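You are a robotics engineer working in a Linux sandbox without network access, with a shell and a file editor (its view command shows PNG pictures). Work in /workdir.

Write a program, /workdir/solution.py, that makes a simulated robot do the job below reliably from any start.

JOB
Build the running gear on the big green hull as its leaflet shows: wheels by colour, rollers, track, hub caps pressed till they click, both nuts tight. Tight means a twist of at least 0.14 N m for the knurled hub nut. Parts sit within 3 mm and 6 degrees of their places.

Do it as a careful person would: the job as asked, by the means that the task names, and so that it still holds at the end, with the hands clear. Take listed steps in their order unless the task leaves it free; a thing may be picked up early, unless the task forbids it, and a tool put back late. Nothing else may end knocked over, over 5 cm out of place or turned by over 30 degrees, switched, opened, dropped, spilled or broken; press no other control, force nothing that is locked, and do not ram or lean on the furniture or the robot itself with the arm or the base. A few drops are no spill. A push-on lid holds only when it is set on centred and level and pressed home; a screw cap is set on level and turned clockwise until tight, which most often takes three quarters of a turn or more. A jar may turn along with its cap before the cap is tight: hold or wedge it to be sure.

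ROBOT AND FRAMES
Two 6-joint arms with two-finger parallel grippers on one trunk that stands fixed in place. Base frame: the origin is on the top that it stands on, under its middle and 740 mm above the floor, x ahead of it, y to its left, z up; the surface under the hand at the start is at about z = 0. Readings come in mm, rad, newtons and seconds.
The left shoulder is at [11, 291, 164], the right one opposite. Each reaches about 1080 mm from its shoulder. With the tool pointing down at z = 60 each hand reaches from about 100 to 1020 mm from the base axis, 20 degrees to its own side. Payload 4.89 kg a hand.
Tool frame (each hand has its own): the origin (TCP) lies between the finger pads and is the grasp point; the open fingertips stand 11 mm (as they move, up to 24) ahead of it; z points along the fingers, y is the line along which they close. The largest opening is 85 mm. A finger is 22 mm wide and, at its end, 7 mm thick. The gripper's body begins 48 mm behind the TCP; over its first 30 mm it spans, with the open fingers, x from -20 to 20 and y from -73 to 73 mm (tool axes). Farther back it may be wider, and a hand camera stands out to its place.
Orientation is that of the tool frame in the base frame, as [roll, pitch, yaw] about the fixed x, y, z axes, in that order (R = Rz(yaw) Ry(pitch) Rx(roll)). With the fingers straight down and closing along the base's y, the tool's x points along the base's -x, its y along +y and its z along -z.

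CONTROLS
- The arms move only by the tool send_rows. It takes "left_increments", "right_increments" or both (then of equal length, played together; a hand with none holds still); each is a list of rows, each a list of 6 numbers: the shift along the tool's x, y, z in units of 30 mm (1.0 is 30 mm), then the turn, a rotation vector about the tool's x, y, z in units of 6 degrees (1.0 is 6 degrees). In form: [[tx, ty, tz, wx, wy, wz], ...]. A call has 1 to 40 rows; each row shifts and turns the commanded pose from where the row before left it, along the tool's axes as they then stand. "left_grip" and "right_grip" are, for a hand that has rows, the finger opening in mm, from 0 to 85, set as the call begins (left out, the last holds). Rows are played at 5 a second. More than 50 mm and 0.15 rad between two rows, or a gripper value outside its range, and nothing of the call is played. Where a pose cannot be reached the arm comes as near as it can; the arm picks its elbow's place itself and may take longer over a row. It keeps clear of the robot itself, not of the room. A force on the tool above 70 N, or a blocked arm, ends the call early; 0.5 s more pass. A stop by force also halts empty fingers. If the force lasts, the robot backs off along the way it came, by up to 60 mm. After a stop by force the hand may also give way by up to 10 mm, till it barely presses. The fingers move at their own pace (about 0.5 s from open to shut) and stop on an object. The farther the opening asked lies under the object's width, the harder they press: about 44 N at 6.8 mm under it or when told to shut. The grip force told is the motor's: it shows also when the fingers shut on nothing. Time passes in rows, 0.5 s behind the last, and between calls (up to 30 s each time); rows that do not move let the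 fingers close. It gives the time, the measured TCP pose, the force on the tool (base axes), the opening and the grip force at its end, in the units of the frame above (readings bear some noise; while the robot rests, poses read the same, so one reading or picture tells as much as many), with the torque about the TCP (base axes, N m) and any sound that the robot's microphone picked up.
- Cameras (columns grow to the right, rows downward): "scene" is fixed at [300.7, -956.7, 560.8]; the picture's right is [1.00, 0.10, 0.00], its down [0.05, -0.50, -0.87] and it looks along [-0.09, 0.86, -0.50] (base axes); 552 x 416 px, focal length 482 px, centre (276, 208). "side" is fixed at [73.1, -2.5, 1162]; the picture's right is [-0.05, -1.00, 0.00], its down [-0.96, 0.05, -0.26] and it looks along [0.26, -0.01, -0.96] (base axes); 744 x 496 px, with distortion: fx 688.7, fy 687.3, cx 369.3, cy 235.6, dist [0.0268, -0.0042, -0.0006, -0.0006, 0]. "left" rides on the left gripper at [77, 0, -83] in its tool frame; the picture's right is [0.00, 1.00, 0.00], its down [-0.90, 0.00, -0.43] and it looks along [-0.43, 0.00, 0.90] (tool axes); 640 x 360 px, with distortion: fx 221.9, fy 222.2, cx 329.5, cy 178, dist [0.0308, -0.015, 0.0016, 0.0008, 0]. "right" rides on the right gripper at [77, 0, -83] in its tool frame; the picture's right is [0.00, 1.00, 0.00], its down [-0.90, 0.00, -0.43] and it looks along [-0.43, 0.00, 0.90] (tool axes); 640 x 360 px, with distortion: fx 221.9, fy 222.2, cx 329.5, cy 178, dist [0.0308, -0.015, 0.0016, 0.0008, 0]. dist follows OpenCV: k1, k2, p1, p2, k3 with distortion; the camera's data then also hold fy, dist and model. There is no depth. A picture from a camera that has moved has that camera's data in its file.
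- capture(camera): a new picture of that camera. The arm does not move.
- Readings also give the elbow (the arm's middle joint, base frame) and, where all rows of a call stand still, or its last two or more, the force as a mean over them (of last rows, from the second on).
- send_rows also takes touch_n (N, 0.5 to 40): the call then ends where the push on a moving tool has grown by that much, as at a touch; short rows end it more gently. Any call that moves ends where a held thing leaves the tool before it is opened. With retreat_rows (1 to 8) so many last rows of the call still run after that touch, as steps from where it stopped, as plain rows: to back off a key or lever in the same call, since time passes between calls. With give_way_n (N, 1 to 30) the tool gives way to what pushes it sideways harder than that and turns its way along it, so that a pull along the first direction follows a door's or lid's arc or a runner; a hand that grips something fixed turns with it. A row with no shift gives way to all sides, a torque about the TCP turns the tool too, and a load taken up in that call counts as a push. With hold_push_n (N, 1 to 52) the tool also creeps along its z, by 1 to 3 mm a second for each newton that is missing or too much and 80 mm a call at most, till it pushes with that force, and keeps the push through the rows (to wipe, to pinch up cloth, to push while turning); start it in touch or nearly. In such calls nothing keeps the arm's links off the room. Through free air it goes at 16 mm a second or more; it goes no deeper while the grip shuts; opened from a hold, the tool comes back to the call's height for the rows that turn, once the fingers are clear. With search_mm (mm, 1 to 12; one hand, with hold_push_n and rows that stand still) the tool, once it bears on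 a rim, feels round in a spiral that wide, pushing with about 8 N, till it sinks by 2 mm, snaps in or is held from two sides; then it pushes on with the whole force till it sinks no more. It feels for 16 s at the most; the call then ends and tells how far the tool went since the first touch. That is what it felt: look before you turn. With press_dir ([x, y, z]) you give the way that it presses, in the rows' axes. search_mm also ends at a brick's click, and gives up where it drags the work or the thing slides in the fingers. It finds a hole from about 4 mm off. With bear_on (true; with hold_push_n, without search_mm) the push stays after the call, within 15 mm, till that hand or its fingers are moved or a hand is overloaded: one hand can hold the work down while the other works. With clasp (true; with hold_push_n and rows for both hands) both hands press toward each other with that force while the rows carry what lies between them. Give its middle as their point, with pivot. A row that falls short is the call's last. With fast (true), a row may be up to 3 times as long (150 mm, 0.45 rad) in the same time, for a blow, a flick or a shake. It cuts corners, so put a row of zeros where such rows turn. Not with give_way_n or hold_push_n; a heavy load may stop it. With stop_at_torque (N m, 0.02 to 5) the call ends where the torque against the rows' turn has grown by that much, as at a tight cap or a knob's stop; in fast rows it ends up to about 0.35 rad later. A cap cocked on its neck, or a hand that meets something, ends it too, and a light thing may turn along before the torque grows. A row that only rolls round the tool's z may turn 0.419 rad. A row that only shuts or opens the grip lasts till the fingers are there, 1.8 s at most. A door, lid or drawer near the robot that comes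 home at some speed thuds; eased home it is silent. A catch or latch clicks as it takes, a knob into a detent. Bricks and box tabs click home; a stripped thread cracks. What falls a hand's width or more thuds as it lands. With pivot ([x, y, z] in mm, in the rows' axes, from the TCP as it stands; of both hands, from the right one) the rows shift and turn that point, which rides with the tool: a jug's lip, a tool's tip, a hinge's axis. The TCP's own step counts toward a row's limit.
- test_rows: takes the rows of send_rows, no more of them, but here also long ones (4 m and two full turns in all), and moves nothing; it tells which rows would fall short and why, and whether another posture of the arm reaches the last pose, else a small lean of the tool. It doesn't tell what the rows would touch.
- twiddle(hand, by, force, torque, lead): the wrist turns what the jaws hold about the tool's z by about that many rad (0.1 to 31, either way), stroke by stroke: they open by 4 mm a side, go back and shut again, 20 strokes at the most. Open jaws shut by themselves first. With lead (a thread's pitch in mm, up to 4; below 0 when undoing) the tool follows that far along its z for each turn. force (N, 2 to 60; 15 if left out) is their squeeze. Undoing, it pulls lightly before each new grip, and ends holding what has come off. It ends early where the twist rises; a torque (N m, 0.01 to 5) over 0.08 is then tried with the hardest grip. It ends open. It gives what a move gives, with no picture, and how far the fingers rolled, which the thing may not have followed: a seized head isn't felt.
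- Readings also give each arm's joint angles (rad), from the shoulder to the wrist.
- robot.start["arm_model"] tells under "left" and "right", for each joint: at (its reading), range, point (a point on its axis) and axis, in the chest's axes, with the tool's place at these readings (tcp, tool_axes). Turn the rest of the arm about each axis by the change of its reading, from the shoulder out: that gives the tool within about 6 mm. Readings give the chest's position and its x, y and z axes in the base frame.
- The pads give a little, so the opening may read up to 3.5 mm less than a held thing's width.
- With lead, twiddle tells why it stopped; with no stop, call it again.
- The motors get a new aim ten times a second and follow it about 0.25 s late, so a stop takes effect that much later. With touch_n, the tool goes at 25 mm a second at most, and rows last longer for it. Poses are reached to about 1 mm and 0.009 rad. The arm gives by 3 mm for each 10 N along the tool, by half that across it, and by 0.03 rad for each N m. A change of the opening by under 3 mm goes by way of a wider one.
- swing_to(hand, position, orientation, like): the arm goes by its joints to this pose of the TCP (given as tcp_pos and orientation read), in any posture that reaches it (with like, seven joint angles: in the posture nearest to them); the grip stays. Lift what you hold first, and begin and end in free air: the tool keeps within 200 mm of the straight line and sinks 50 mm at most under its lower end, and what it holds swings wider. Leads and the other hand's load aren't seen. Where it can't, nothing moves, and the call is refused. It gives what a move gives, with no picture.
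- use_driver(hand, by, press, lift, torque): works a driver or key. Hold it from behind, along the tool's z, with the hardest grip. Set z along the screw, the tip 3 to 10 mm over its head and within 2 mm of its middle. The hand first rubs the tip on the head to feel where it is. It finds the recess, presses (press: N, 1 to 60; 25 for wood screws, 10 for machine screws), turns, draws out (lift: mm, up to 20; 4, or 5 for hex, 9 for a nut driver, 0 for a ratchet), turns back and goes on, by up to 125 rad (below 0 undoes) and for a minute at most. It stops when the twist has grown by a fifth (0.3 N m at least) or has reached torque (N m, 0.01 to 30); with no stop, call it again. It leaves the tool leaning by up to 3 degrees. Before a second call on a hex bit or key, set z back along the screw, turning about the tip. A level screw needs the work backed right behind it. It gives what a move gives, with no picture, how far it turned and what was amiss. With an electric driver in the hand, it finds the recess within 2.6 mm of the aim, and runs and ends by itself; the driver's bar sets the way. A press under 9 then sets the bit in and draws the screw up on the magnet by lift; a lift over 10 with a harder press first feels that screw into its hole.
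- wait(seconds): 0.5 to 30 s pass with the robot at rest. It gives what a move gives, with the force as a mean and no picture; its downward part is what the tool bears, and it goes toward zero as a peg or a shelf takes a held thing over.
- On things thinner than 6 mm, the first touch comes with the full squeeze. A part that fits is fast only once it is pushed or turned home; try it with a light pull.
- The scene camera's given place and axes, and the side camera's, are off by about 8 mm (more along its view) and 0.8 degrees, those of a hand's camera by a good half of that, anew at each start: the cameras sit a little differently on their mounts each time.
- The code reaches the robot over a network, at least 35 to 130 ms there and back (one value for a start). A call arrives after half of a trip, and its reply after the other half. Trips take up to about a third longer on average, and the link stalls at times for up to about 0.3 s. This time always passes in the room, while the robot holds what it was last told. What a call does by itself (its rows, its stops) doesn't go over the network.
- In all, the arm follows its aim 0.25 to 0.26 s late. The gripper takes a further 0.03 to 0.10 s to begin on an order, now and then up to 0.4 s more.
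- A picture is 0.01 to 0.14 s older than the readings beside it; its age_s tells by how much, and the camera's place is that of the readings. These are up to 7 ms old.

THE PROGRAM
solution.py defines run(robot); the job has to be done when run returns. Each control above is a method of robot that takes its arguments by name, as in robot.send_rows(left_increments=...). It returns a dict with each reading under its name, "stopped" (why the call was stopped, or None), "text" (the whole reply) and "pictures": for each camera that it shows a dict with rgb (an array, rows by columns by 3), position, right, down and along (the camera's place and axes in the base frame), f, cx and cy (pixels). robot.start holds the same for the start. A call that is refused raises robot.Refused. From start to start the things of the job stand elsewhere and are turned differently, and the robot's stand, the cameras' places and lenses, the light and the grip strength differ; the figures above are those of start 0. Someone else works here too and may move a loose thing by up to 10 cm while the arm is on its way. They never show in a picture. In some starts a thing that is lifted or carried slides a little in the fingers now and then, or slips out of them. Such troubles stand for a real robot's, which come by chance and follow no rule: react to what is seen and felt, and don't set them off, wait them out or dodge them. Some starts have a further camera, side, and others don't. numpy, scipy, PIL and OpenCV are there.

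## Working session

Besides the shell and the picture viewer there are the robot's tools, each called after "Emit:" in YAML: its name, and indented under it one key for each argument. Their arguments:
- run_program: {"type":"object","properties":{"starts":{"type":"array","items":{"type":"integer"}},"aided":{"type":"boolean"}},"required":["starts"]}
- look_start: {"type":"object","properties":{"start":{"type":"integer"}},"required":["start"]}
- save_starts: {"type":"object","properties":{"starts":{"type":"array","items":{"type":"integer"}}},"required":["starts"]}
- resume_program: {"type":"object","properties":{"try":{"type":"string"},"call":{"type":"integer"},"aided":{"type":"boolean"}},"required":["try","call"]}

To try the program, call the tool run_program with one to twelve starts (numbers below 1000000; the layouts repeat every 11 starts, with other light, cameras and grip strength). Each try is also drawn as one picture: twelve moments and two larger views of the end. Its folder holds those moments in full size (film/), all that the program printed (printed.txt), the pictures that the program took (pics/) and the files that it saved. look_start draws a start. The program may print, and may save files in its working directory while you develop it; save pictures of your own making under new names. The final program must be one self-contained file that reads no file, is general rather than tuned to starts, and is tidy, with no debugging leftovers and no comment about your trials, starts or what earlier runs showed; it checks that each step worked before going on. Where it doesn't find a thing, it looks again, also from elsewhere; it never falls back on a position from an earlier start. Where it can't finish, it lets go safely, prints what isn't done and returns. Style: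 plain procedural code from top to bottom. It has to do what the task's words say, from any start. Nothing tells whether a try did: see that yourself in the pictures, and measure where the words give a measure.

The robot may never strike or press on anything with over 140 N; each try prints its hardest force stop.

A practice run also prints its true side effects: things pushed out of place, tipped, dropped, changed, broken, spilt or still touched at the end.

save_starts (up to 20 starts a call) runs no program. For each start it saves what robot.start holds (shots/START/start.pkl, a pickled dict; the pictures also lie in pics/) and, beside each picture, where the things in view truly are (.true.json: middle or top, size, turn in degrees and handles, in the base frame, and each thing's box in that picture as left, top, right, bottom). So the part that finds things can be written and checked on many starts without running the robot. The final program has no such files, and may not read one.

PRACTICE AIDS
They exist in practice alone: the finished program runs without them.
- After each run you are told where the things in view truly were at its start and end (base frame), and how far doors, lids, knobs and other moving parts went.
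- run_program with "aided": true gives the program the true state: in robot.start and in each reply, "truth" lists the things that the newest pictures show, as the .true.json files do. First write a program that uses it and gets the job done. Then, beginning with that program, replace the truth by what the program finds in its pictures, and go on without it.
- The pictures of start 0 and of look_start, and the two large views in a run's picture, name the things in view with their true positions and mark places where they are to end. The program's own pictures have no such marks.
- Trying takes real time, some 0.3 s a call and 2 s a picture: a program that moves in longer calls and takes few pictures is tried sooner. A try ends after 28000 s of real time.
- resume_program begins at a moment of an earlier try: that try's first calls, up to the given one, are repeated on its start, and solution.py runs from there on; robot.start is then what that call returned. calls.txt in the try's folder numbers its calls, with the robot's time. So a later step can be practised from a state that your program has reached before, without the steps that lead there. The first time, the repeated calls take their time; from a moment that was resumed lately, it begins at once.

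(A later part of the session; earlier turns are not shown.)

```bash
cd /workdir; wc -l dev/p*.py; cat dev/p1_head.py dev/p2_geo.py
```

```text
   87 dev/p1_head.py
  265 dev/p2_geo.py
  494 dev/p3_vis.py
  166 dev/p4_move.py
  686 dev/p5_job.py
 1698 total
"""Builds the running gear on the big green hull in the order of its leaflet.

Lengths are in mm and angles in degrees.  A pose is [x, y, z, yaw, pitch, roll] of the TCP in the base frame, with
all angles zero when the fingers point down.  The hull's frame lies on the table under the middle of its row of road
axles, with y toward the idler.
"""
import cv2
import numpy as np
from scipy.optimize import least_squares
from scipy.spatial.transform import Rotation

# The kit.  Each shape is a stack of cylinders: (radius, bottom, top).
SHAPES = {'wheel': [(20.3, 0, 1.2), (17.2, 1.2, 17.5)], 'roller': [(8, 0, 19)], 'cap': [(8, 0, 10.5)],
          'nut': [(12, 0, 10)]}
# The rims that a camera sees of each shape: (radius, height, side); side 1 is the far half, -1 the near one, 0 both.
RIMS = {'wheel': [(20.3, .4, 0), (15.9, 18.5, 1), (3.3, 20, 0)], 'roller': [(8, 0, -1), (7.3, 19, 1), (5.5, 20, 0)],
        'cap': [(8, 0, -1), (8, 9.8, 1)], 'nut': [(11.9, 0, -1), (11.8, 9.8, 1), (3.6, 10, 0)],
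        'axle': [(9.2, 148.5, -1), (9.1, 152, 1), (2.2, 179.7, 0)], 'hub': [(17, 170, -1), (7.8, 171, -1)],
        'pin': [(5, 148.5, -1), (5, 152, 1), (2.2, 165, 0)]}
SHAPE_OF = {'wheel': 'wheel', 'dark wheel': 'wheel', 'green wheel': 'wheel', 'tan wheel': 'wheel', 'idler': 'wheel',
            'drive wheel': 'wheel', 'roller': 'roller', 'cap': 'cap', 'nut': 'nut', 'track': 'track'}
WIDTH = {'wheel': 34.4, 'roller': 16, 'cap': 16, 'nut': 24, 'track': 66}
LYING_TILT = {'wheel': 102, 'roller': 90, 'cap': 90, 'nut': 90}
FINGERTIP_HEIGHT = {'wheel': 6, 'roller': 6, 'cap': 2.5, 'nut': 2.5, 'track': 5}
ROAD_AXLES = [(0, 51.2 * k) for k in (2.5, 1.5, .5, -.5, -1.5, -2.5)]
END_AXLES = [(22, 173.5), (22, -173.5)]
ROLLER_PINS = [(31, 102), (31, 0), (31, -102)]
TRACK_MIDDLE = (11, 0)
TRACK_INSIDE, TRACK_OUTSIDE, TRACK_HEIGHT = 18.7, 20.5, 16.7
HULL_OUTLINE = np.array([[48.9, 185.8], [24, 187], [0, 177], [-5, 158], [-5, -150], [3, -172], [23, -187],
                         [48.9, -189.7]])
HULL_TOP, COLLAR_TOP, WHEEL_TOP, AXLE_TOP, PIN_TOP = 147, 152, 172, 180, 165

# The leaflet's steps: (part, place on the hull, height of the part's foot when it is home).
STEPS = ([(kind, axle, COLLAR_TOP) for kind, axle in zip(['dark wheel', 'green wheel', 'tan wheel'] * 2, ROAD_AXLES)]
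         + [('idler', END_AXLES[0], COLLAR_TOP), ('drive wheel', END_AXLES[1], COLLAR_TOP)]
         + [('roller', pin, COLLAR_TOP) for pin in ROLLER_PINS]
         + [('track', TRACK_MIDDLE, COLLAR_TOP + 1.5)]
         + [('cap', axle, WHEEL_TOP + .3) for axle in ROAD_AXLES]
         + [('nut', axle, WHEEL_TOP + .3) for axle in END_AXLES])

# Solid blocks round the hull, in its frame: x, y and z ranges, and the backward lean (x per z).
HULL_BLOCKS = np.array([[-8, 49, -190, 187, 0, 150, 0], [-38, 80, -212, 212, 0, 7, 0], [-33, 49, -204, 204, 0, 30, 0],
                        [49, 62, -140, 140, 0, 65, 0]], float)
BENCH_BLOCKS = np.array([
    [151, 362, -224, 224, 96, 108, 0], [155, 362, 199, 211, 0, 100, 0], [155, 362, -211, -199, 0, 100, 0],
    [84.5, 362, -210, 210, 112, 392, .58], [148, 362, 467, 900, 0, 310, .58], [-43, 110, 488, 900, 0, 8, 0],
    [-35, 102, 500, 880, 0, 75, 0], [-145, -90, 410, 900, 0, 45, 0], [-95, 362, -1400, -558, 0, 163, 0],
    [362, 900, -1400, 1400, 0, 2000, 0], [-900, 900, 1035, 1400, 0, 2000, 0]], float)
TABLE = np.array([[-430, -415], [358, 1035]], float)

# The robot.
ARM_FOOT = {'right': np.array([60., -420]), 'left': np.array([60., 420])}
OTHER = {'right': 'left', 'left': 'right'}
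MIRROR = {'right': 1, 'left': -1}
CAMERA_POST = np.array([[-90, 70, -45, 45, 0, 110, 0], [-250, 30, -25, 25, 0, 1200, 0]], float)
DOWN = np.diag([-1., 1, -1])
CAMERA_PLACE = np.array([77., 0, -83])
CAMERA_AXES = Rotation.from_matrix([[0, -.9028, -.43], [1, 0, 0], [0, -.43, .9028]]).as_matrix()
STILL = [[0.] * 6]

# Where the camera looks from, counted from the hull.
CALIBRATION_POSES = [(30, 60, 270, -75, 0, 0), (40, 0, 280, -35, -10, 0), (40, 0, 270, 0, 0, 25), (70, 0, 330, 0, -25, 0),
                     (40, 0, 270, 0, 0, -25), (40, 0, 280, 35, -10, 0), (30, -60, 270, 75, 0, 0),
                     (60, -135, 220, 0, 10, 0), (60, 0, 220, 0, 10, 0), (60, 135, 220, 0, 10, 0)]
TABLE_POSES = [(30, 250, 330, 0, -20, 0), (30, 320, 300, 0, 10, 0), (-100, 300, 300, 0, 10, 0), (-60, 0, 300, 0, 20, 0),
               (60, -300, 300, 0, 10, 0), (100, -280, 300, 0, -10, 0)]
MORE_TABLE_POSES = [(110, -120, 260, 90, 0, 0), (110, 120, 260, -90, 0, 0), (-150, -150, 220, 60, 20, 0),
                    (-150, 150, 220, 0, 20, 0), (100, 350, 220, 60, -10, 0), (150, -320, 220, 0, -10, 0)]

# Ways to grip, the easiest first: hand, pitches, opening beyond the part's width, room that is enough.
GRASP_STYLES = [('right', [0], 18, 8), ('right', range(-20, 31, 10), 14, 7), ('left', [0], 18, 8),
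                ('right', range(-30, 51, 10), 11, 6)]
TIPPING_STYLE = ('right', [52], 14, 4)
HOVER = 60
FRONT_LANE = -90
RELEASE = 8
SLIDE = 10
NUT_YAW = 130
NUT_STARTED = 177.5
NUT_TORQUES = (.19, .19, .19, .18, .17, .16, .16)


class Trouble(Exception):
    """A step did not go as it should."""


# ---------------------------------------------------------------- geometry

def unit(v):
    return v / np.maximum(np.linalg.norm(v, axis=-1, keepdims=True), 1e-9)


def wrap(degrees):
    return (degrees + 180) % 360 - 180


def all_of(*values):
    """Every combination of the values, one to a row."""
    return np.stack(np.meshgrid(*values, indexing='ij'), -1).reshape(-1, len(values)).astype(float)


def turn(axis, degrees):
    return Rotation.from_euler(axis, degrees, degrees=True).as_matrix()


def tool_axes(poses):
    return turn('ZYX', np.asarray(poses, float)[..., 3:6]) @ DOWN


def to_base(frame, points):
    """Points given in a frame (x, y, yaw) on the table, in the base frame."""
    points = np.array(points, float)
    points[..., :2] = points[..., :2] @ turn('z', frame[2])[:2, :2].T + frame[:2]
    return points


def to_frame(frame, points):
    points = np.array(points, float)
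    points[..., :2] = (points[..., :2] - frame[:2]) @ turn('z', frame[2])[:2, :2]
    return points


def track_line(radius, spacing):
    """Points and directions along the track at this distance from the axles, about the track's middle."""
    corners = np.array([END_AXLES[1], END_AXLES[0], ROAD_AXLES[0], ROAD_AXLES[-1]]) - TRACK_MIDDLE
    angles = np.radians(np.arange(-1e-3, 360, 1.))
    normals = np.c_[np.cos(angles), np.sin(angles)]
    loop = corners[(normals @ corners.T).argmax(1)] + radius * normals
    length = np.r_[0, np.cumsum(np.linalg.norm(np.diff(loop, axis=0), axis=1))]
    at = np.arange(0, length[-1], spacing)
    points, ahead = (np.c_[np.interp(s, length, loop[:, 0]), np.interp(s, length, loop[:, 1]), 0 * s]
                     for s in (at, at + .2))
    return points, unit(ahead - points)


def make_thing(kind, at, yaw=0, tilt=0):
    """A part at a place.  Its tilt is 0 where it stands upright and 180 where it is upside down."""
    return dict(kind=kind, at=np.array(at, float), yaw=yaw, tilt=tilt)


def is_lying(thing):
    return 0 < thing['tilt'] < 180


def width_of(thing):
    """The width at which the fingers meet a thing."""
    shape = SHAPE_OF[thing['kind']]
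    return 2 * SHAPES[shape][0][0] if thing['tilt'] else WIDTH[shape]


def rim_points(thing):
    """Points round the rims of a round part as it rests on the table."""
    shape, angles = SHAPES[SHAPE_OF[thing['kind']]], np.radians(np.arange(0, 360, 15))
    points = np.vstack([np.c_[radius * np.cos(angles), radius * np.sin(angles), 0 * angles + z - shape[-1][2] / 2]
                        for radius, low, high in shape for z in (low, high)])
    points = points @ turn('ZY', [thing['yaw'], thing['tilt']]).T
    return thing['at'] + points - [0, 0, points[:, 2].min()]


def posts_of(thing):
    """A thing as upright cylinders: x, y, radius, bottom, top."""
    shape, (x, y, z) = SHAPE_OF[thing['kind']], thing['at']
    if thing['tilt']:
        points = rim_points(thing)
        return [[x, y, np.linalg.norm(points[:, :2] - [x, y], axis=1).max(), z, points[:, 2].max()]]
    if shape == 'track':
        points = to_base(np.array([x, y, thing['yaw']]), track_line(TRACK_OUTSIDE, 5)[0])
        return [[px, py, 2, z, z + TRACK_HEIGHT] for px, py, _ in points]
    return [[x, y, radius, z + low, z + high] for radius, low, high in SHAPES[shape]]


def hull_posts(job):
    """The hull's pins and collars and what is fitted on them."""
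    posts = []
    for places, collar, top in ((ROAD_AXLES + END_AXLES, 9, AXLE_TOP), (ROLLER_PINS, 5, PIN_TOP)):
        for x, y in to_base(job['hull'], places):
            posts += [[x, y, 2.5, COLLAR_TOP, top - .5], [x, y, collar, HULL_TOP, COLLAR_TOP]]
    for step in job['fitted']:
        posts += posts_of(at_home(job, step))
    return posts


def at_home(job, step):
    kind, place, height = step
    return make_thing(kind, to_base(job['hull'], [*place, height]), job['hull'][2])


def block_distance(blocks, points):
    """Signed distance of points to the nearest of the blocks."""
    x, y, z = (points[..., k, None] for k in range(3))
    x = x - blocks[:, 6] * z
    dx = np.maximum(blocks[:, 0] - x, x - blocks[:, 1]) / np.hypot(1, blocks[:, 6])
    dy = np.maximum(blocks[:, 2] - y, y - blocks[:, 3])
    dz = np.maximum(blocks[:, 4] - z, z - blocks[:, 5])
    outside = np.sqrt(np.maximum(dx, 0) ** 2 + np.maximum(dy, 0) ** 2 + np.maximum(dz, 0) ** 2)
    return (outside + np.minimum(np.maximum(np.maximum(dx, dy), dz), 0)).min(-1)


def furniture_distance(job, points):
    distance = block_distance(CAMERA_POST, points)
    if job['hull'] is not None:
        distance = np.minimum(distance, block_distance(HULL_BLOCKS, to_frame(job['hull'], points)))
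        distance = np.minimum(distance, block_distance(BENCH_BLOCKS, to_frame(job['bench'], points)))
    return distance


def post_distance(posts, points):
    across = np.hypot(points[..., 0, None] - posts[:, 0], points[..., 1, None] - posts[:, 1]) - posts[:, 2]
    along = np.maximum(posts[:, 3] - points[..., 2, None], points[..., 2, None] - posts[:, 4])
    outside = np.hypot(np.maximum(across, 0), np.maximum(along, 0))
    return (outside + np.minimum(np.maximum(across, along), 0)).min(-1, initial=99)


# ---------------------------------------------------------------- the robot's body

def fingertip(gap):
    """How far the fingertips stand ahead of the TCP at this opening."""
    return np.sqrt(57.5 ** 2 - (gap / 2 - 5.5) ** 2) - 33


def gripper_balls(gap):
    """The gripper and its camera as balls in the tool frame: x, y, z, radius."""
    tip, half = fingertip(gap), gap / 2
    finger = [[x, half + 3.5, tip - back, 3.5] for x in (-8, 0, 8) for back in (3.5, 18, 33)]
    finger += [[x, half + 9.5, tip - back, 4] for x in (-5, 5) for back in (9, 20, 32)]
    knuckle = 56 + gap / 6 - gap ** 2 / 900, -63 - .28 * gap
    for side in (-1, 1):
        finger += [[8 * side, half + 16, tip - 46, 6.5]]
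        finger += list(np.linspace([9 * side, half + 26.2, tip - 51, 7], [9 * side, *knuckle, 6.5], 7))
        finger += list(np.linspace([9 * side, half + 8, tip - 46, 7], [12 * side, 13, -78, 8], 3))
    body = [[28 * np.cos(a), 28 * np.sin(a), -110, 10] for a in np.radians(np.arange(0, 360, 45))]
    body += [[0, 0, z, 39] for z in (-135, -165, -195)] + [[0, 0, -68, 19], [48, 0, -117, 8], [63, 0, -110, 8]]
    body += [[81 + x, y, -100 + z, 7] for x, z in ((9.5, -3), (3, 9), (-9, 3), (-3, -9)) for y in (-9, 0, 9)]
    body += [[-44, y, z, 10] for y in (-9, 9) for z in (-95, -112)]
    return np.vstack([finger, np.array(finger) * [1, -1, 1, 1], body])


def arm_balls(hand, poses):
    """For each pose: the balls of forearm and wrist, those of foot and upper arm, and the reserve of reach."""
    mirror = np.array([1, MIRROR[hand], 1])
    axes, up = tool_axes(poses) * mirror[:, None], np.array([0, 0, 1.])
    foot, along = np.r_[ARM_FOOT['right'], 0], axes[:, :, 2]
    wrist3 = poses[:, :3] * mirror - 242 * along
    out = wrist3 - foot
    radius = np.hypot(out[:, 0], out[:, 1])
    pan = np.arctan2(out[:, 1], out[:, 0]) - np.arcsin(134 / np.maximum(radius, 134))
    ahead, side = np.c_[np.cos(pan), np.sin(pan), 0 * pan], np.c_[-np.sin(pan), np.cos(pan), 0 * pan]
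    link = unit(np.cross(along, side))
    wrist2 = wrist3 - 100 * link
    wrist1, root = wrist2 - 127 * side, foot + 164 * up
    far, high = ((wrist1 - root) * ahead).sum(1), wrist1[:, 2] - 164
    span = np.hypot(far, high)
    lift = np.arctan2(high, far) + np.arccos(np.clip((425 ** 2 - 392 ** 2 + span ** 2) / (850 * span), -1, 1))
    upper = 425 * (np.cos(lift)[:, None] * ahead + np.sin(lift)[:, None] * up)
    shoulder, elbow = root + 138 * side, root + upper + 7 * side
    nominal = np.degrees(pan) - poses[:, 3] * mirror[1]
    spin = np.degrees(np.arctan2((axes[:, :, 0] * np.cross(link, along)).sum(1), -(axes[:, :, 0] * link).sum(1)))
    spin = nominal + wrap(spin - nominal)
    reserve = np.min([radius - 170, 800 - span, span - 150, 170 - abs(spin), 120 - abs(np.degrees(pan)),
                      72 - np.degrees(np.arcsin(abs((along * side).sum(1))))], axis=0)

    def chain(*rods):
        balls = [np.c_[(a + (b - a) * s) * mirror, np.full(len(poses), r)]
                 for a, b, r, count in rods for s in np.linspace(0, 1, count)]
        return np.stack(balls, 1)

    outer = chain((wrist3 - 28 * along, wrist3, 46, 2), (wrist2 - 28 * link, wrist3 - 40 * link, 46, 3),
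                  (wrist1 - 32 * side, wrist2 - 45 * side, 51, 3), (wrist1, elbow, 45, 9))
    inner = chain((foot + 30 * up + 0 * side, foot + 90 * up + 0 * side, 85, 2), (root + 0 * side, shoulder + 15 * side, 64, 4),
                  (shoulder, shoulder + upper, 50, 9), (elbow, shoulder + upper + 15 * side, 62, 3))
    return outer, inner, reserve


def within_reach(points, others, reach):
    """Which points lie this near the box round the others."""
    low, high = others.min(0, initial=np.inf) - reach, others.max(0, initial=-np.inf) + reach
    return ((points > low) & (points < high)).all(-1)


def ball_distance(balls, others):
    """For each pose, the least distance between two sets of balls."""
    a, b = balls[..., :3], others[..., :3]
    square = (a * a).sum(2)[:, :, None] + (b * b).sum(2)[:, None] - 2 * a @ b.transpose(0, 2, 1)
    return (np.sqrt(abs(square)) - balls[:, :, None, 3] - others[:, None, :, 3]).min((1, 2))


def placed(poses, balls):
    centres = poses[:, None, :3] + np.einsum('kij,nj->kni', tool_axes(poses), balls[:, :3])
    return np.concatenate([centres, np.broadcast_to(balls[:, 3:], centres.shape[:2] + (1,))], 2)


def read_pose(reading, hand):
    """The measured pose, its yaw counted on through the wrist's turn."""
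    axes = turn('xyz', np.degrees(reading[hand + '_orientation']))
    yaw, pitch, roll = Rotation.from_matrix(axes @ DOWN).as_euler('ZYX', degrees=True)
    joints = np.degrees(reading[hand + '_joint angles'])
    by_joints = (joints[0] - joints[-1]) * MIRROR[hand]
    return np.r_[reading[hand + '_tcp_pos'], by_joints + wrap(yaw - by_joints), pitch, roll]


def rest_pose(job, hand):
    """Where an arm waits, turned away from the work."""
    if hand == 'right':
        return np.array([330, -720, 420, 0, 0, 0.])
    wall = job['bench'][1] + TABLE[1, 1] if job['hull'] is not None else 520
    return np.array([400, min(wall - 280, 640), 420, 0, 0, 0.])


def load_balls(held):
    """A held thing as balls in the tool frame."""
    posts = np.array(posts_of(make_thing(held['kind'], [0, 0, 0])))
    posts = posts[::4] + [0, 0, 7, 0, 0] if held['kind'] == 'track' else posts[-1:]
    centres = np.c_[posts[:, :2], np.maximum(posts[:, 2], posts[:, 4] / 2)]
    return np.c_[(centres - held['pose'][:3]) @ tool_axes(held['pose']), posts[:, 2]]


def clearance(job, hand, poses, gap, aim=None, held=None):
    """The least room round the arm and what it holds at each pose; below zero where it collides or cannot reach."""
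    poses = np.atleast_2d(np.array(poses, float))
    if len(poses) > 200:
        return np.concatenate([clearance(job, hand, half, gap, aim, held) for half in np.array_split(poses, 2)])
    outer, inner, reserve = arm_balls(hand, poses)
    room = np.where(reserve > 0, 99., reserve - 99)
    poses, outer, inner = poses[reserve > 0], outer[reserve > 0], inner[reserve > 0]
    if not len(poses):
        return room
    gripper = placed(poses, gripper_balls(gap))
    bulk = np.concatenate([gripper[:, gripper[0, :, 3] >= 8], outer], 1)
    least = (bulk[..., 2] - bulk[..., 3]).min(1)
    if held:
        gripper = np.concatenate([gripper, placed(poses, load_balls(held))], 1)
    moving = np.concatenate([gripper, outer], 1)
    least = np.minimum(least, (furniture_distance(job, moving[..., :3]) - moving[..., 3]).min(1))
    least = np.minimum(least, ball_distance(moving[:, :-12], inner) - 10)
    other = read_pose(job['now'], OTHER[hand]) if hand == job['hand'] else rest_pose(job, OTHER[hand])
    other = np.concatenate([placed(other[None], gripper_balls(85)), *arm_balls(OTHER[hand], other[None])[:2]], 1)
    least = np.minimum(least, ball_distance(moving, other) - 20)
    loose = [post for thing in job['loose'] if thing is not aim for post in posts_of(thing)]
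    loose += [np.subtract(post, [0, 0, 4, 0, 4]) for post in (posts_of(aim) if aim else []) if post[4] - post[3] > 5]
    for posts in (loose, hull_posts(job) if job['hull'] is not None else []):
        posts = np.reshape(posts, (-1, 5))
        near = within_reach(moving[..., :3], posts[:, [0, 1, 4]], moving[..., 3:] + [45, 45, 30])
        if near.any():
            posts = posts[within_reach(posts[:, :2], moving[near][:, :2], 90)]
            apart = np.full(near.shape, 99.)
            apart[near] = post_distance(posts, moving[near][:, :3]) - moving[near][:, 3]
            least = np.minimum(least, apart.min(1))
    room[reserve > 0] = np.minimum(least, 99)
    return room
```

```bash
cd /workdir; cat dev/p3_vis.py
```

```text
# ---------------------------------------------------------------- cameras

def mounted(view, mount):
    """The view with its camera set on the tool; mount corrects the camera's turn (mrad) and place."""
    axes, fingers = tool_axes(view['pose']), gripper_balls(view['gap'])
    return dict(view, mount=mount, place=view['pose'][:3] + axes @ (CAMERA_PLACE + mount[3:]),
                axes=axes @ CAMERA_AXES @ Rotation.from_rotvec(mount[:3] / 1000).as_matrix(),
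                robot=np.vstack([placed(view['pose'][None], fingers[fingers[:, 0] < 20])[0], *view['arms']]))


def make_view(picture, reading, hand, mount):
    lens = np.array([[picture['f'], 0, picture['cx'] - .5], [0, picture.get('fy', picture['f']), picture['cy'] - .5],
                     [0, 0, 1]])
    pose, other = read_pose(reading, hand), read_pose(reading, OTHER[hand])
    arms = [arm_balls(hand, pose[None])[1][0], *(balls[0] for balls in arm_balls(OTHER[hand], other[None])[:2])]
    return mounted(dict(rgb=picture['rgb'], soft=cv2.GaussianBlur(np.sqrt(np.float32(picture['rgb'])), (0, 0), .6),
                        lens=lens, dist=np.array(picture.get('dist', np.zeros(5)), float), pose=pose, arms=arms,
                        gap=min(reading[hand + '_finger_gap'], 85)), mount)


def project(view, points):
    seen = (np.asarray(points, float) - view['place']) @ view['axes']
    depth = np.maximum(seen[..., 2], 1e-6)
    x, y = seen[..., 0] / depth, seen[..., 1] / depth
    r = np.minimum(x * x + y * y, 3.5)
    k1, k2, p1, p2 = view['dist'][:4]
    stretch = 1 + k1 * r + k2 * r * r
    bent = np.stack([x * stretch + 2 * p1 * x * y + p2 * (r + 2 * x * x),
                     y * stretch + p1 * (r + 2 * y * y) + 2 * p2 * x * y], -1)
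    bent[r >= 3.5] = -9
    return bent * np.diag(view['lens'])[:2] + view['lens'][:2, 2]


def in_picture(view, pixels, border):
    return ((pixels > border) & (pixels < np.array(view['rgb'].shape[1::-1]) - 1 - border)).all(-1)


def sight_lines(view, pixels):
    flat = cv2.undistortPointsIter(np.float64(pixels).reshape(-1, 1, 2), view['lens'], view['dist'], None, None,
                                   (3, 30, 1e-8)).reshape(-1, 2)
    return np.c_[flat, np.ones(len(flat))]


def sample(image, pixels):
    pixels = np.float32(pixels)
    return cv2.remap(image, pixels[..., 0], pixels[..., 1], cv2.INTER_LINEAR)


def behind_blocks(blocks, eye, points, margin):
    hidden = np.zeros(len(points), bool)
    for block in blocks:
        shear = np.array([[1, 0, 0], [0, 1, 0], [-block[6], 0, 1]])
        start, ray = eye @ shear, (points - eye) @ shear + 1e-9
        a, b = (block[0:6:2] - margin - start) / ray, (block[1:6:2] + margin - start) / ray
        hidden |= np.maximum(np.minimum(a, b).max(1), 0) < np.minimum(np.maximum(a, b).min(1), 1)
    return hidden


def behind_balls(balls, eye, points, margin):
    rays, centres = np.float32(unit(points - eye)), balls[:, :3] - eye
    far = np.linalg.norm(centres, axis=1)
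    cones = np.sqrt(np.maximum(far ** 2 - (balls[:, 3] + margin) ** 2, 1)) / far
    return ((rays @ np.float32(unit(centres)).T > np.float32(cones))
            & (far < np.linalg.norm(points - eye, axis=1)[:, None])).any(1)


def behind_posts(posts, eye, points, margin):
    posts, ray = np.reshape(posts, (-1, 5)), (points - eye)[:, None] + 1e-9
    a, b = (posts[:, 3] - margin - eye[2]) / ray[..., 2], (posts[:, 4] + margin - eye[2]) / ray[..., 2]
    first, last = np.minimum(a, b), np.minimum(np.maximum(a, b), 1)
    axis = posts[:, :2] - eye[:2]
    nearest = np.clip((axis * ray[..., :2]).sum(2) / (ray[..., :2] ** 2).sum(2), first, last)
    apart = np.linalg.norm(nearest[..., None] * ray[..., :2] - axis, axis=2)
    return ((first < last) & (apart < posts[:, 2] + margin)).any(1)


def behind_furniture(job, eye, points, margin):
    hidden = behind_blocks(CAMERA_POST, eye, points, margin)
    for frame, blocks in ((job['hull'], HULL_BLOCKS), (job['bench'], BENCH_BLOCKS)):
        hidden |= behind_blocks(blocks, to_frame(frame, eye), to_frame(frame, points), margin)
    return hidden


def calibrate(views):
    """The camera's mount that best agrees with the features matched between views; None if they are too few."""
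    sift, features = cv2.SIFT_create(1500, contrastThreshold=.012, enable_precise_upscale=True), []
    for view in views:
        keys, marks = sift.detectAndCompute(cv2.cvtColor(view['rgb'], cv2.COLOR_RGB2GRAY), None)
        lines = sight_lines(view, [key.pt for key in keys])
        free = ~behind_balls(view['robot'], view['place'], view['place'] + 300 * lines @ view['axes'].T, 8)
        features.append((lines[free], np.sqrt(marks[free] / marks[free].sum(1, keepdims=True))))
    pairs = []
    for a in range(len(views)):
        for b in range(a):
            if np.linalg.norm(views[a]['place'] - views[b]['place']) > 60:
                alike = features[a][1] @ features[b][1].T
                mate = alike.argmax(1)
                second, first = (1.000001 - np.partition(alike, -2, axis=1)[:, -2:]).T
                for i in np.nonzero((alike.argmax(0)[mate] == np.arange(len(mate))) & (first < .64 * second))[0]:
                    pairs.append([a, b, *features[a][0][i], *features[b][0][mate[i]]])

    def off_line(mount, pairs):
        places = poses[:, :3] + tool_axes(poses) @ (CAMERA_PLACE + mount[3:])
        axes = tool_axes(poses) @ CAMERA_AXES @ Rotation.from_rotvec(mount[:3] / 1000).as_matrix()
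        a, b = pairs[:, :2].T.astype(int)
        u, w = np.einsum('nij,nj->ni', axes[a], pairs[:, 2:5]), np.einsum('nij,nj->ni', axes[b], pairs[:, 5:8])
        base = places[b] - places[a]
        slopes = np.c_[np.einsum('nji,nj->ni', axes[a], np.cross(w, base))[:, :2],
                       np.einsum('nji,nj->ni', axes[b], np.cross(base, u))[:, :2]]
        return views[0]['lens'][0, 0] * (base * np.cross(u, w)).sum(1) / np.linalg.norm(slopes, axis=1)

    mount, pairs, poses = np.zeros(6), np.array(pairs), np.array([view['pose'] for view in views])
    for scale in (4, 1.5, .6, .3):
        pairs = pairs[abs(off_line(mount, pairs)) < 5 * scale] if len(pairs) else pairs
        if len(pairs) < 200:
            return None
        mount = least_squares(off_line, mount, args=(pairs,), loss='cauchy', f_scale=scale).x
    return mount


# ---------------------------------------------------------------- fitting outlines to pictures

def circle_edge(centre, radius, angles):
    c, s = np.cos(angles), np.sin(angles)
    return np.c_[centre + radius * np.c_[c, s, 0 * c], -s, c, 0 * c]


def straight_edge(a, b, count):
    a, b = np.array(a, float), np.array(b, float)
    return np.c_[a + (b - a) * ((np.arange(count) + .5) / count)[:, None], np.tile(unit(b - a), (count, 1))]


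def round_edges(shape, at, eye):
    """Points and directions along the rims and flanks that an upright round thing shows from the eye."""
    away = at[:2] - eye[:2]
    heading, far, edges = np.arctan2(away[1], away[0]), np.linalg.norm(away), []
    for radius, height, side in RIMS[shape]:
        angles = np.linspace(0, 2 * np.pi, int(8 + 3 * radius), endpoint=False)
        shown = side * (radius + far * np.cos(angles)) >= 0
        edges.append(circle_edge(at + [0, 0, height], radius, heading + angles[shown]))
    if shape in SHAPES and far > 40:
        radius, low, high = SHAPES[shape][-1]
        for angle in heading + np.array([1, -1]) * np.arccos(-radius / far):
            foot = at + radius * np.array([np.cos(angle), np.sin(angle), 0])
            edges.append(straight_edge(foot + [0, 0, low + 1], foot + [0, 0, high - 2], int(high / 2.5)))
    return np.vstack(edges)


def find_edges(view, edges, reach):
    """Looks across each expected edge: where the picture's edge lies, its normal and how much to trust it."""
    pixels = project(view, edges[:, :3])
    along = unit(project(view, edges[:, :3] + .1 * edges[:, 3:]) - pixels)
    normal, steps = along[:, ::-1] * [-1, 1], np.arange(-reach - 1, reach + 1.01, .25)
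    grid = pixels[:, None] + steps[:, None] * normal[:, None]
    profile = sum(sample(view['soft'], grid + k * along[:, None]) for k in (-1, 0, 1)) / 3
    slope, steps = np.linalg.norm(profile[:, 4:] - profile[:, :-4], axis=2), steps[2:-2]
    peak = (slope[:, 1:-1] >= slope[:, :-2]) & (slope[:, 1:-1] >= slope[:, 2:])
    best, rows = (slope[:, 1:-1] * peak / (1 + (steps[1:-1] / reach) ** 2)).argmax(1) + 1, np.arange(len(edges))
    around = np.clip(best[:, None] + np.arange(-4, 5), 0, len(steps) - 1)
    weight = np.maximum(slope[rows[:, None], around] - .6 * slope[rows, best, None], 1e-9)
    shift = (weight * steps[around]).sum(1) / weight.sum(1)
    return pixels + shift[:, None] * normal, normal, np.minimum(slope[rows, best] / .8, 1) * peak[rows, best - 1]


def in_sight(view, edges):
    keep = in_picture(view, project(view, edges[:, :3]), 6)
    return edges[keep & ~behind_balls(view['robot'], view['place'], edges[:, :3], 2)]


def fit_outline(sights, move, spread, reaches):
    """Fits the shift that move(shift, points) applies to the edges of sights, [(view, edges)].

    spread is how large each number of the shift may be expected to be.  Returns the shift and the share of the
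    edges that were met in the pictures.
    """
    sights, shift = [(view, edges) for view, edges in sights if len(edges) > 5], np.zeros(len(spread))
    if not sights:
        return shift, 0

    def look(edges, view, reach):
        points = move(shift, edges[:, :3])
        return find_edges(view, np.c_[points, move(shift, edges[:, :3] + edges[:, 3:]) - points], reach)

    def misses(trial):
        return np.concatenate([((project(view, move(trial, edges[:, :3])) - pixels) * normal).sum(1)
                               for (view, edges), (pixels, normal, _) in zip(sights, found)])

    def cost(trial):
        miss = misses(trial) / (.15 * reach + .15)
        return np.r_[np.sqrt(trust) * miss / (1 + miss * miss) ** .35, trial / np.array(spread)]

    for reach in reaches:
        found = [look(edges, view, reach) for view, edges in sights]
        trust = np.concatenate([f[2] for f in found])
        shift = least_squares(lambda x: cost(x - 1), shift + 1, method='lm', max_nfev=60).x - 1
    return shift, np.mean((abs(misses(shift)) < .8) & (trust > .3))


def slide_about(pivot):
    """A move for fit_outline: along x and y, and about the upright through the pivot."""
    def move(shift, points):
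        return to_base(np.r_[pivot[:2] + shift[:2], shift[2]], points - [*pivot[:2], 0])
    return move


# ---------------------------------------------------------------- finding the hull

def spot_hull(view):
    """The hull's frame, roughly, from the green top of its side, and how well it matches."""
    step = 3.
    xs, ys = np.arange(200, 650, step), np.arange(-950, 500, step)
    grid = np.dstack([*np.meshgrid(xs, ys, indexing='ij'), np.full((len(xs), len(ys)), HULL_TOP)])
    light = np.log(cv2.GaussianBlur(view['rgb'], (0, 0), .8).astype(np.float32) + 8)
    green = light[..., 1] - (light[..., 0] + light[..., 2]) / 2
    green = sample(np.clip((green - np.median(green)) / .08, 0, 1), project(view, grid))
    best = (-1, None)
    for yaw in np.arange(-20, 21, 1.):
        inside = np.zeros((81, 161), np.uint8)
        outline = to_base(np.array([0, 0, yaw]), HULL_OUTLINE) / step + [40, 80]
        cv2.fillPoly(inside, [np.int32(np.round(outline[:, ::-1] * 16))], 1, shift=4)
        rim = cv2.dilate(inside, np.ones((11, 11))) - inside
        match = cv2.filter2D(green, -1, np.float32(inside / inside.sum() - rim / rim.sum()), borderType=0)
        i, j = np.unravel_index(match.argmax(), match.shape)
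        if match[i, j] > best[0]:
            best = (match[i, j], np.array([xs[i], ys[j], yaw]))
    return best[1], best[0]


def hull_edges(job, view):
    """The edges of the hull and of the round parts on it that this view should show."""
    eye = view['place']
    corners = to_base(job['hull'], np.c_[HULL_OUTLINE, np.full(len(HULL_OUTLINE), HULL_TOP)])
    edges = [straight_edge(corners[0], corners[-1], 80), straight_edge(corners[0], corners[1], 8),
             straight_edge(corners[-2], corners[-1], 8)]
    for shape, places in (('axle', ROAD_AXLES + END_AXLES), ('pin', ROLLER_PINS)):
        edges += [round_edges(shape, to_base(job['hull'], [*place, 0]), eye) for place in places]
    for step in job['fitted']:
        if step[0] == 'track':
            edges += [round_edges('hub', to_base(job['hull'], [*place, 0]), eye) for place in END_AXLES]
        else:
            edges.append(thing_edges(at_home(job, step), view))
    edges = in_sight(view, np.vstack(edges))
    return edges[~behind_posts(hull_posts(job), eye, edges[:, :3], -.5)]


def fit_hull(job, views, reaches):
    """The hull's frame as these views show it, and the share of its edges that they confirm."""
    sights = [(view, hull_edges(job, view)) for view in views]
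    shift, share = fit_outline(sights, slide_about(job['hull']), [2, 2, .5], reaches)
    return job['hull'] + shift, share


def edge_match(view, edges, shifts):
    """For each shift of these edges, how clearly the picture shows each of them."""
    pixels = project(view, edges[:, :3])
    normal = unit(project(view, edges[:, :3] + .1 * edges[:, 3:]) - pixels)[:, ::-1] * [-1, 1]
    pixels = project(view, edges[:, :3] + shifts[:, None])
    step = sample(view['soft'], pixels + .7 * normal) - sample(view['soft'], pixels - .7 * normal)
    return np.minimum(np.linalg.norm(step, axis=2) / 2, 1)


def place_hull(job, views):
    """Fits the hull from the best of the places round its present frame."""
    shifts = all_of(np.arange(-8, 8.1, .5), np.arange(-8, 8.1, .5), [0])
    sights = [(view, hull_edges(job, view)) for view in views]
    matches = [edge_match(view, edges, shifts) for view, edges in sights if len(edges)]
    if not matches:
        return job['hull'], 0
    best = (np.hstack(matches).mean(1) - .003 * np.linalg.norm(shifts, axis=1)).argmax()
    return fit_hull(dict(job, hull=job['hull'] + shifts[best]), views, (1.5, 1.5))


# ---------------------------------------------------------------- finding loose parts

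def table_plan(job, view):
    """The view drawn down onto the table: its tint against the bare table, how unlike it that is, what is in sight."""
    eye = view['place']
    step = max(.7, eye[2] / 280)
    low, high = job['bench'][:2] + TABLE[0], job['bench'][:2] + TABLE[1]
    low, high = np.maximum(low + 3, eye[:2] - 1.3 * eye[2] - 40), np.minimum(high - 3, eye[:2] + 1.3 * eye[2] + 40)
    xs, ys = (low[k] + step * np.arange(max(3, int((high[k] - low[k]) / step / 3)) * 3) for k in (0, 1))
    grid = np.dstack([*np.meshgrid(xs, ys, indexing='ij'), np.zeros((len(xs), len(ys)))])
    pixels = project(view, grid)
    light = np.log(sample(view['rgb'], pixels).astype(np.float32) + 4)
    coarse = grid[1::3, 1::3].reshape(-1, 3)
    free = in_picture(view, pixels[1::3, 1::3], 3).ravel()
    free[free] = ~(behind_furniture(job, eye, coarse[free], 2) | behind_balls(view['robot'], eye, coarse[free], 2)
                   | behind_blocks(np.array([[-23, 46, -197, 197, 140, 186, 0]]), to_frame(job['hull'], eye),
                                   to_frame(job['hull'], coarse[free]), 0))
    free = free.reshape(len(xs) // 3, len(ys) // 3)
    bare = light[1::3, 1::3]
    blueness = bare[..., 2] - bare[..., 0]
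    plain = free & (blueness > .08) & (blueness < .55) & (bare[..., 1] > np.log(45))
    if plain.sum() < 50:
        return None
    usual = np.median(bare[plain], 0)
    plain &= abs(blueness - usual[2] + usual[0]) < .12
    for width in (40, 20):
        weight = cv2.GaussianBlur(np.float32(plain), (0, 0), width / step / 3)[..., None]
        local = (cv2.GaussianBlur(bare * plain[..., None], (0, 0), width / step / 3) + .01 * usual) / (weight + .01)
        plain &= (bare - local).mean(2) > -.35
    tint = light - cv2.resize(np.float32(local), None, fx=3, fy=3)
    hue = np.hypot(tint[..., 2] - tint[..., 0], 1.5 * tint[..., 1] - .75 * (tint[..., 0] + tint[..., 2]))
    odd = np.clip(np.maximum((hue - .06) / .2, (-tint.mean(2) - .3) / .4), 0, 1)
    free = np.kron(free, np.ones((3, 3), bool))
    return dict(view=view, origin=low, step=step, tint=tint, odd=np.float32(odd * free), free=np.float32(free))


def plan_cells(plan, points):
    """The cells (column, row) of the plan at which these points appear."""
    eye = plan['view']['place']
    below = eye[:2] + (points[..., :2] - eye[:2]) * (eye[2] / (eye[2] - points[..., 2:]))
    return ((below - plan['origin']) / plan['step'])[..., ::-1]


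def match_shape(plan, thing):
    """Slides the silhouette of a round part about its place: the part where it matches best, and how well."""
    eye, rims = plan['view']['place'], rim_points(thing)
    middle = thing['at'] + [0, 0, rims[:, 2].max() / 2]
    centre = plan_cells(plan, middle)
    outline = plan_cells(plan, rims) - centre
    half = int(abs(outline).max() + 5 / plan['step'])
    inside = np.zeros((2 * half + 1,) * 2, np.uint8)
    cv2.fillConvexPoly(inside, cv2.convexHull(np.int32(np.round((outline + half) * 16))), 1, shift=4)
    depth, apart = (cv2.distanceTransform(m, cv2.DIST_L2, 3) * plan['step'] for m in (inside, 1 - inside))
    inner, rim = np.float32((depth > 1.2) * (1 + 3 * (depth < 5))), np.float32((apart > 1.2) & (apart < 5))
    size = 2 * (half + int(10 / plan['step'])) + 1
    odd, free = (cv2.getRectSubPix(plan[key], (size, size), tuple(map(float, centre))) for key in ('odd', 'free'))
    odd_in, free_in, odd_rim, free_rim = (cv2.matchTemplate(image, mask / mask.sum(), cv2.TM_CCORR)
                                          for mask in (inner, rim) for image in (odd, free))
    match = odd_in / np.maximum(free_in, .75) - odd_rim / np.maximum(free_rim, .1) - np.maximum(.6 - free_rim, 0)
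    match = cv2.GaussianBlur(match, (0, 0), .8)
    i, j = np.unravel_index(match.argmax(), match.shape)
    at = thing['at'] + np.r_[(np.array([i, j]) - len(match) // 2) * plan['step'] * (1 - middle[2] / eye[2]), 0]
    return dict(thing, at=at, match=match[i, j], range=np.linalg.norm(at - eye))


def name_by_colour(shape, tint):
    """The kind of part that has this shape and this tint against the table, or None."""
    shade, warmth, green = tint.mean(), tint[0] - tint[2], tint[1] - (tint[0] + tint[2]) / 2
    if shape == 'wheel':
        if warmth < -.1:
            return 'idler'
        if green > .11 and green > .35 * warmth:
            return 'green wheel'
        if warmth > .5 and green < -.09:
            return 'drive wheel'
        if .42 < warmth < .9 and -.07 < green < .04:
            return 'tan wheel'
        return 'dark wheel' if warmth < .38 and shade < -.45 else None
    if shape == 'nut':
        return 'nut' if warmth > .65 and .05 < green < .35 * warmth else None
    if shape == 'cap':
        return 'cap' if .15 < warmth < .5 and shade > -.15 else None
    return 'roller' if warmth < .4 and shade < -.3 else None


def top_tint(plan, thing):
    radius, _, top = SHAPES[SHAPE_OF[thing['kind']]][-1]
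    radii, height = ((1, 2, 3), radius) if is_lying(thing) else (radius * np.array([.55, .7, .8]), top)
    face = np.vstack([circle_edge(thing['at'] + [0, 0, height], r, np.radians(np.arange(0, 360, 20))) for r in radii])
    return np.median(sample(plan['tint'], plan_cells(plan, face[:, :3])[None])[0], 0)


def match_fallen(job, plan, thing):
    """Matches a part that may stand, lie or be upside down, and takes what its edges bear out best."""
    shape = SHAPE_OF[thing['kind']]
    lying = [match_shape(plan, dict(thing, yaw=yaw, tilt=LYING_TILT[shape]))
             for yaw in range(0, 360 if shape == 'wheel' else 180, 15)]
    trials = [match_shape(plan, dict(thing, tilt=tilt)) for tilt in ((0, 180) if shape == 'wheel' else (0,))]
    trials.append(max(lying, key=lambda part: part['match']))
    return max(trials, key=lambda part: part['match'] + measure(job, part, [plan['view']], (2, 1.5))[1] / 2)


def see_parts(job, plan):
    """The round parts on the table in this plan.  They stand upright, unless one of their shape has fallen."""
    depth = cv2.distanceTransform(np.uint8(cv2.medianBlur(plan['odd'], 5) > .5), cv2.DIST_L2, 5) * plan['step']
    width = 2 * int(8 / plan['step']) + 1
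    peaks = np.argwhere((depth >= cv2.dilate(depth, np.ones((width, width)))) & (depth > 3.5) & (depth < 34))
    eye, tried, parts = plan['view']['place'], [], []
    for i, j in peaks[np.argsort(-depth[tuple(peaks.T)])]:
        below = plan['origin'] + plan['step'] * np.array([i, j])
        if any(np.linalg.norm(below - other) < 10 for other in tried):
            continue
        tried.append(below)
        for shape in SHAPES:
            if .35 < depth[i, j] / SHAPES[shape][0][0] < 1.7:
                at = np.r_[below + (eye[:2] - below) * SHAPES[shape][-1][2] / 2 / eye[2], 0]
                part = make_thing(job['fallen'].get(shape, shape), at)
                part = match_fallen(job, plan, part) if shape in job['fallen'] else match_shape(plan, part)
                if not (shape == 'wheel' and is_lying(part)):
                    part['kind'] = name_by_colour(shape, top_tint(plan, part))
                if part['kind'] and part['match'] > .55:
                    parts.append(dict(part, names=[part['kind']]))
    kept = []
    for part in sorted(parts, key=lambda part: -part['match']):
        if not any(overlap(part, other) for other in kept):
            kept.append(part)
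    return kept


def overlap(a, b):
    reach = sum(WIDTH[SHAPE_OF[thing['kind']]] for thing in (a, b)) / 2
    return np.linalg.norm(a['at'][:2] - b['at'][:2]) < .8 * reach


def see_track(plan):
    """The track, if this plan shows most of it."""
    scale, eye = 2.5 / plan['step'], plan['view']['place']
    dark = plan['odd'] * (plan['tint'].mean(2) < -.45)
    dark = cv2.dilate(np.float32(dark), np.ones((2, 2)))
    dark = cv2.resize(dark, None, fx=1 / scale, fy=1 / scale, interpolation=cv2.INTER_AREA)
    grow, best = eye[2] / (eye[2] - TRACK_HEIGHT / 2), (0, None, None)
    lines = [(track_line(radius, 4)[0][:, :2], weight) for radius, weight in ((20.5, 1), (7, -.5), (34, -.5))]
    for yaw in np.arange(-90, 90, 1.5):
        stencil = np.zeros((181, 181), np.float32)
        for line, weight in lines:
            cells = np.int32(np.round(to_base(np.array([0, 0, yaw]), line) * grow / 2.5 + 90))
            np.add.at(stencil, tuple(cells.T), weight / len(cells))
        for flip in (0, 180):
            match = cv2.filter2D(dark, -1, stencil[::-1, ::-1].copy() if flip else stencil, borderType=0)
            i, j = np.unravel_index(match.argmax(), match.shape)
            if match[i, j] > best[0]:
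                best = (match[i, j], plan['origin'] + (np.array([i, j]) + .5) * 2.5 - plan['step'] / 2, yaw + flip)
    match, below, yaw = best
    if match < .45:
        return None
    at = np.r_[eye[:2] + (below - eye[:2]) / grow, 0]
    return dict(make_thing('track', at, yaw), match=match, range=np.linalg.norm(at - eye))


def track_edges(thing, view):
    """Of each stretch of the track, the foot of the side that faces the camera and the top of the other side."""
    frame, edges = np.r_[thing['at'][:2], thing['yaw']], []
    for radius, outward in ((TRACK_OUTSIDE, 1), (TRACK_INSIDE, -1)):
        points, along = track_line(radius, 4)
        normal = outward * along[:, [1, 0, 2]] * [1, -1, 0]
        facing = ((to_frame(frame, view['place']) - points) * normal).sum(1) > 0
        points[:, 2] = thing['at'][2] + np.where(facing, 0, TRACK_HEIGHT)
        edges.append(np.c_[to_base(frame, points), to_base(frame * [0, 0, 1], along)])
    return np.vstack(edges)


def silhouette_edges(thing, view):
    points = rim_points(thing)
    corners = points[cv2.convexHull(np.float32(project(view, points)), returnPoints=False).ravel()]
    return np.vstack([straight_edge(a, b, 1 + int(np.linalg.norm(b - a) / 3))
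                      for a, b in zip(corners, np.roll(corners, 1, axis=0))])


def thing_edges(thing, view):
    if thing['kind'] == 'track':
        return in_sight(view, track_edges(thing, view))
    if thing['tilt']:
        return in_sight(view, silhouette_edges(thing, view))
    edges = in_sight(view, round_edges(SHAPE_OF[thing['kind']], thing['at'], view['place']))
    if thing['kind'] == 'drive wheel':
        edges = edges[edges[:, 2] > thing['at'][2] + 1]
    return edges[~behind_posts(posts_of(thing)[-1], view['place'], edges[:, :3], -.5)]


def measure(job, thing, views, reaches=(3, 1.5, 1.5)):
    """The thing at the place that its edges show, and the share of the edges that were met."""
    sights = []
    for view in views:
        edges = thing_edges(thing, view)
        sights.append((view, edges[~behind_furniture(job, view['place'], edges[:, :3], 1)]))
    turning = 1 if thing['kind'] == 'track' else 10 if is_lying(thing) else .01
    shift, share = fit_outline(sights, slide_about(thing['at']), [3, 3, turning], reaches)
    return dict(thing, at=thing['at'] + [*shift[:2], 0], yaw=thing['yaw'] + shift[2]), share


def shows_underside(thing, view):
    """Whether a small standing part is upside down: a cap or a roller then shows its hole, a nut lacks its groove."""
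    top = thing['at'] + [0, 0, SHAPES[thing['kind']][-1][2]]
    radii = (7.25, 8.5, 9.75) if thing['kind'] == 'nut' else (1.5, 4.7, 1.5)
    rings = np.array([circle_edge(top, radius, np.radians(np.arange(0, 360, 6)))[:, :3] for radius in radii])
    light = np.log(sample(view['soft'], project(view, rings)).mean(2) ** 2 + 4)
    return np.median((light[0] + light[2]) / 2 - light[1]) < (.026 if thing['kind'] == 'nut' else -.15)


def fit_held(held, view, spread, reaches):
    """The tool's pose in the held thing's frame as the view shows it, and the share of the edges that were met."""
    pose = held['pose']
    view = mounted(dict(view, pose=pose, arms=[]), view['mount'])

    def move(shift, points):
        return (points - pose[:3] - shift[:3]) @ tool_axes(pose + shift) @ tool_axes(pose).T + pose[:3]

    edges = thing_edges(make_thing(held['kind'], [0, 0, 0]), view)
    shift, share = fit_outline([(view, edges)], move, spread, reaches)
    return pose + shift, share
```

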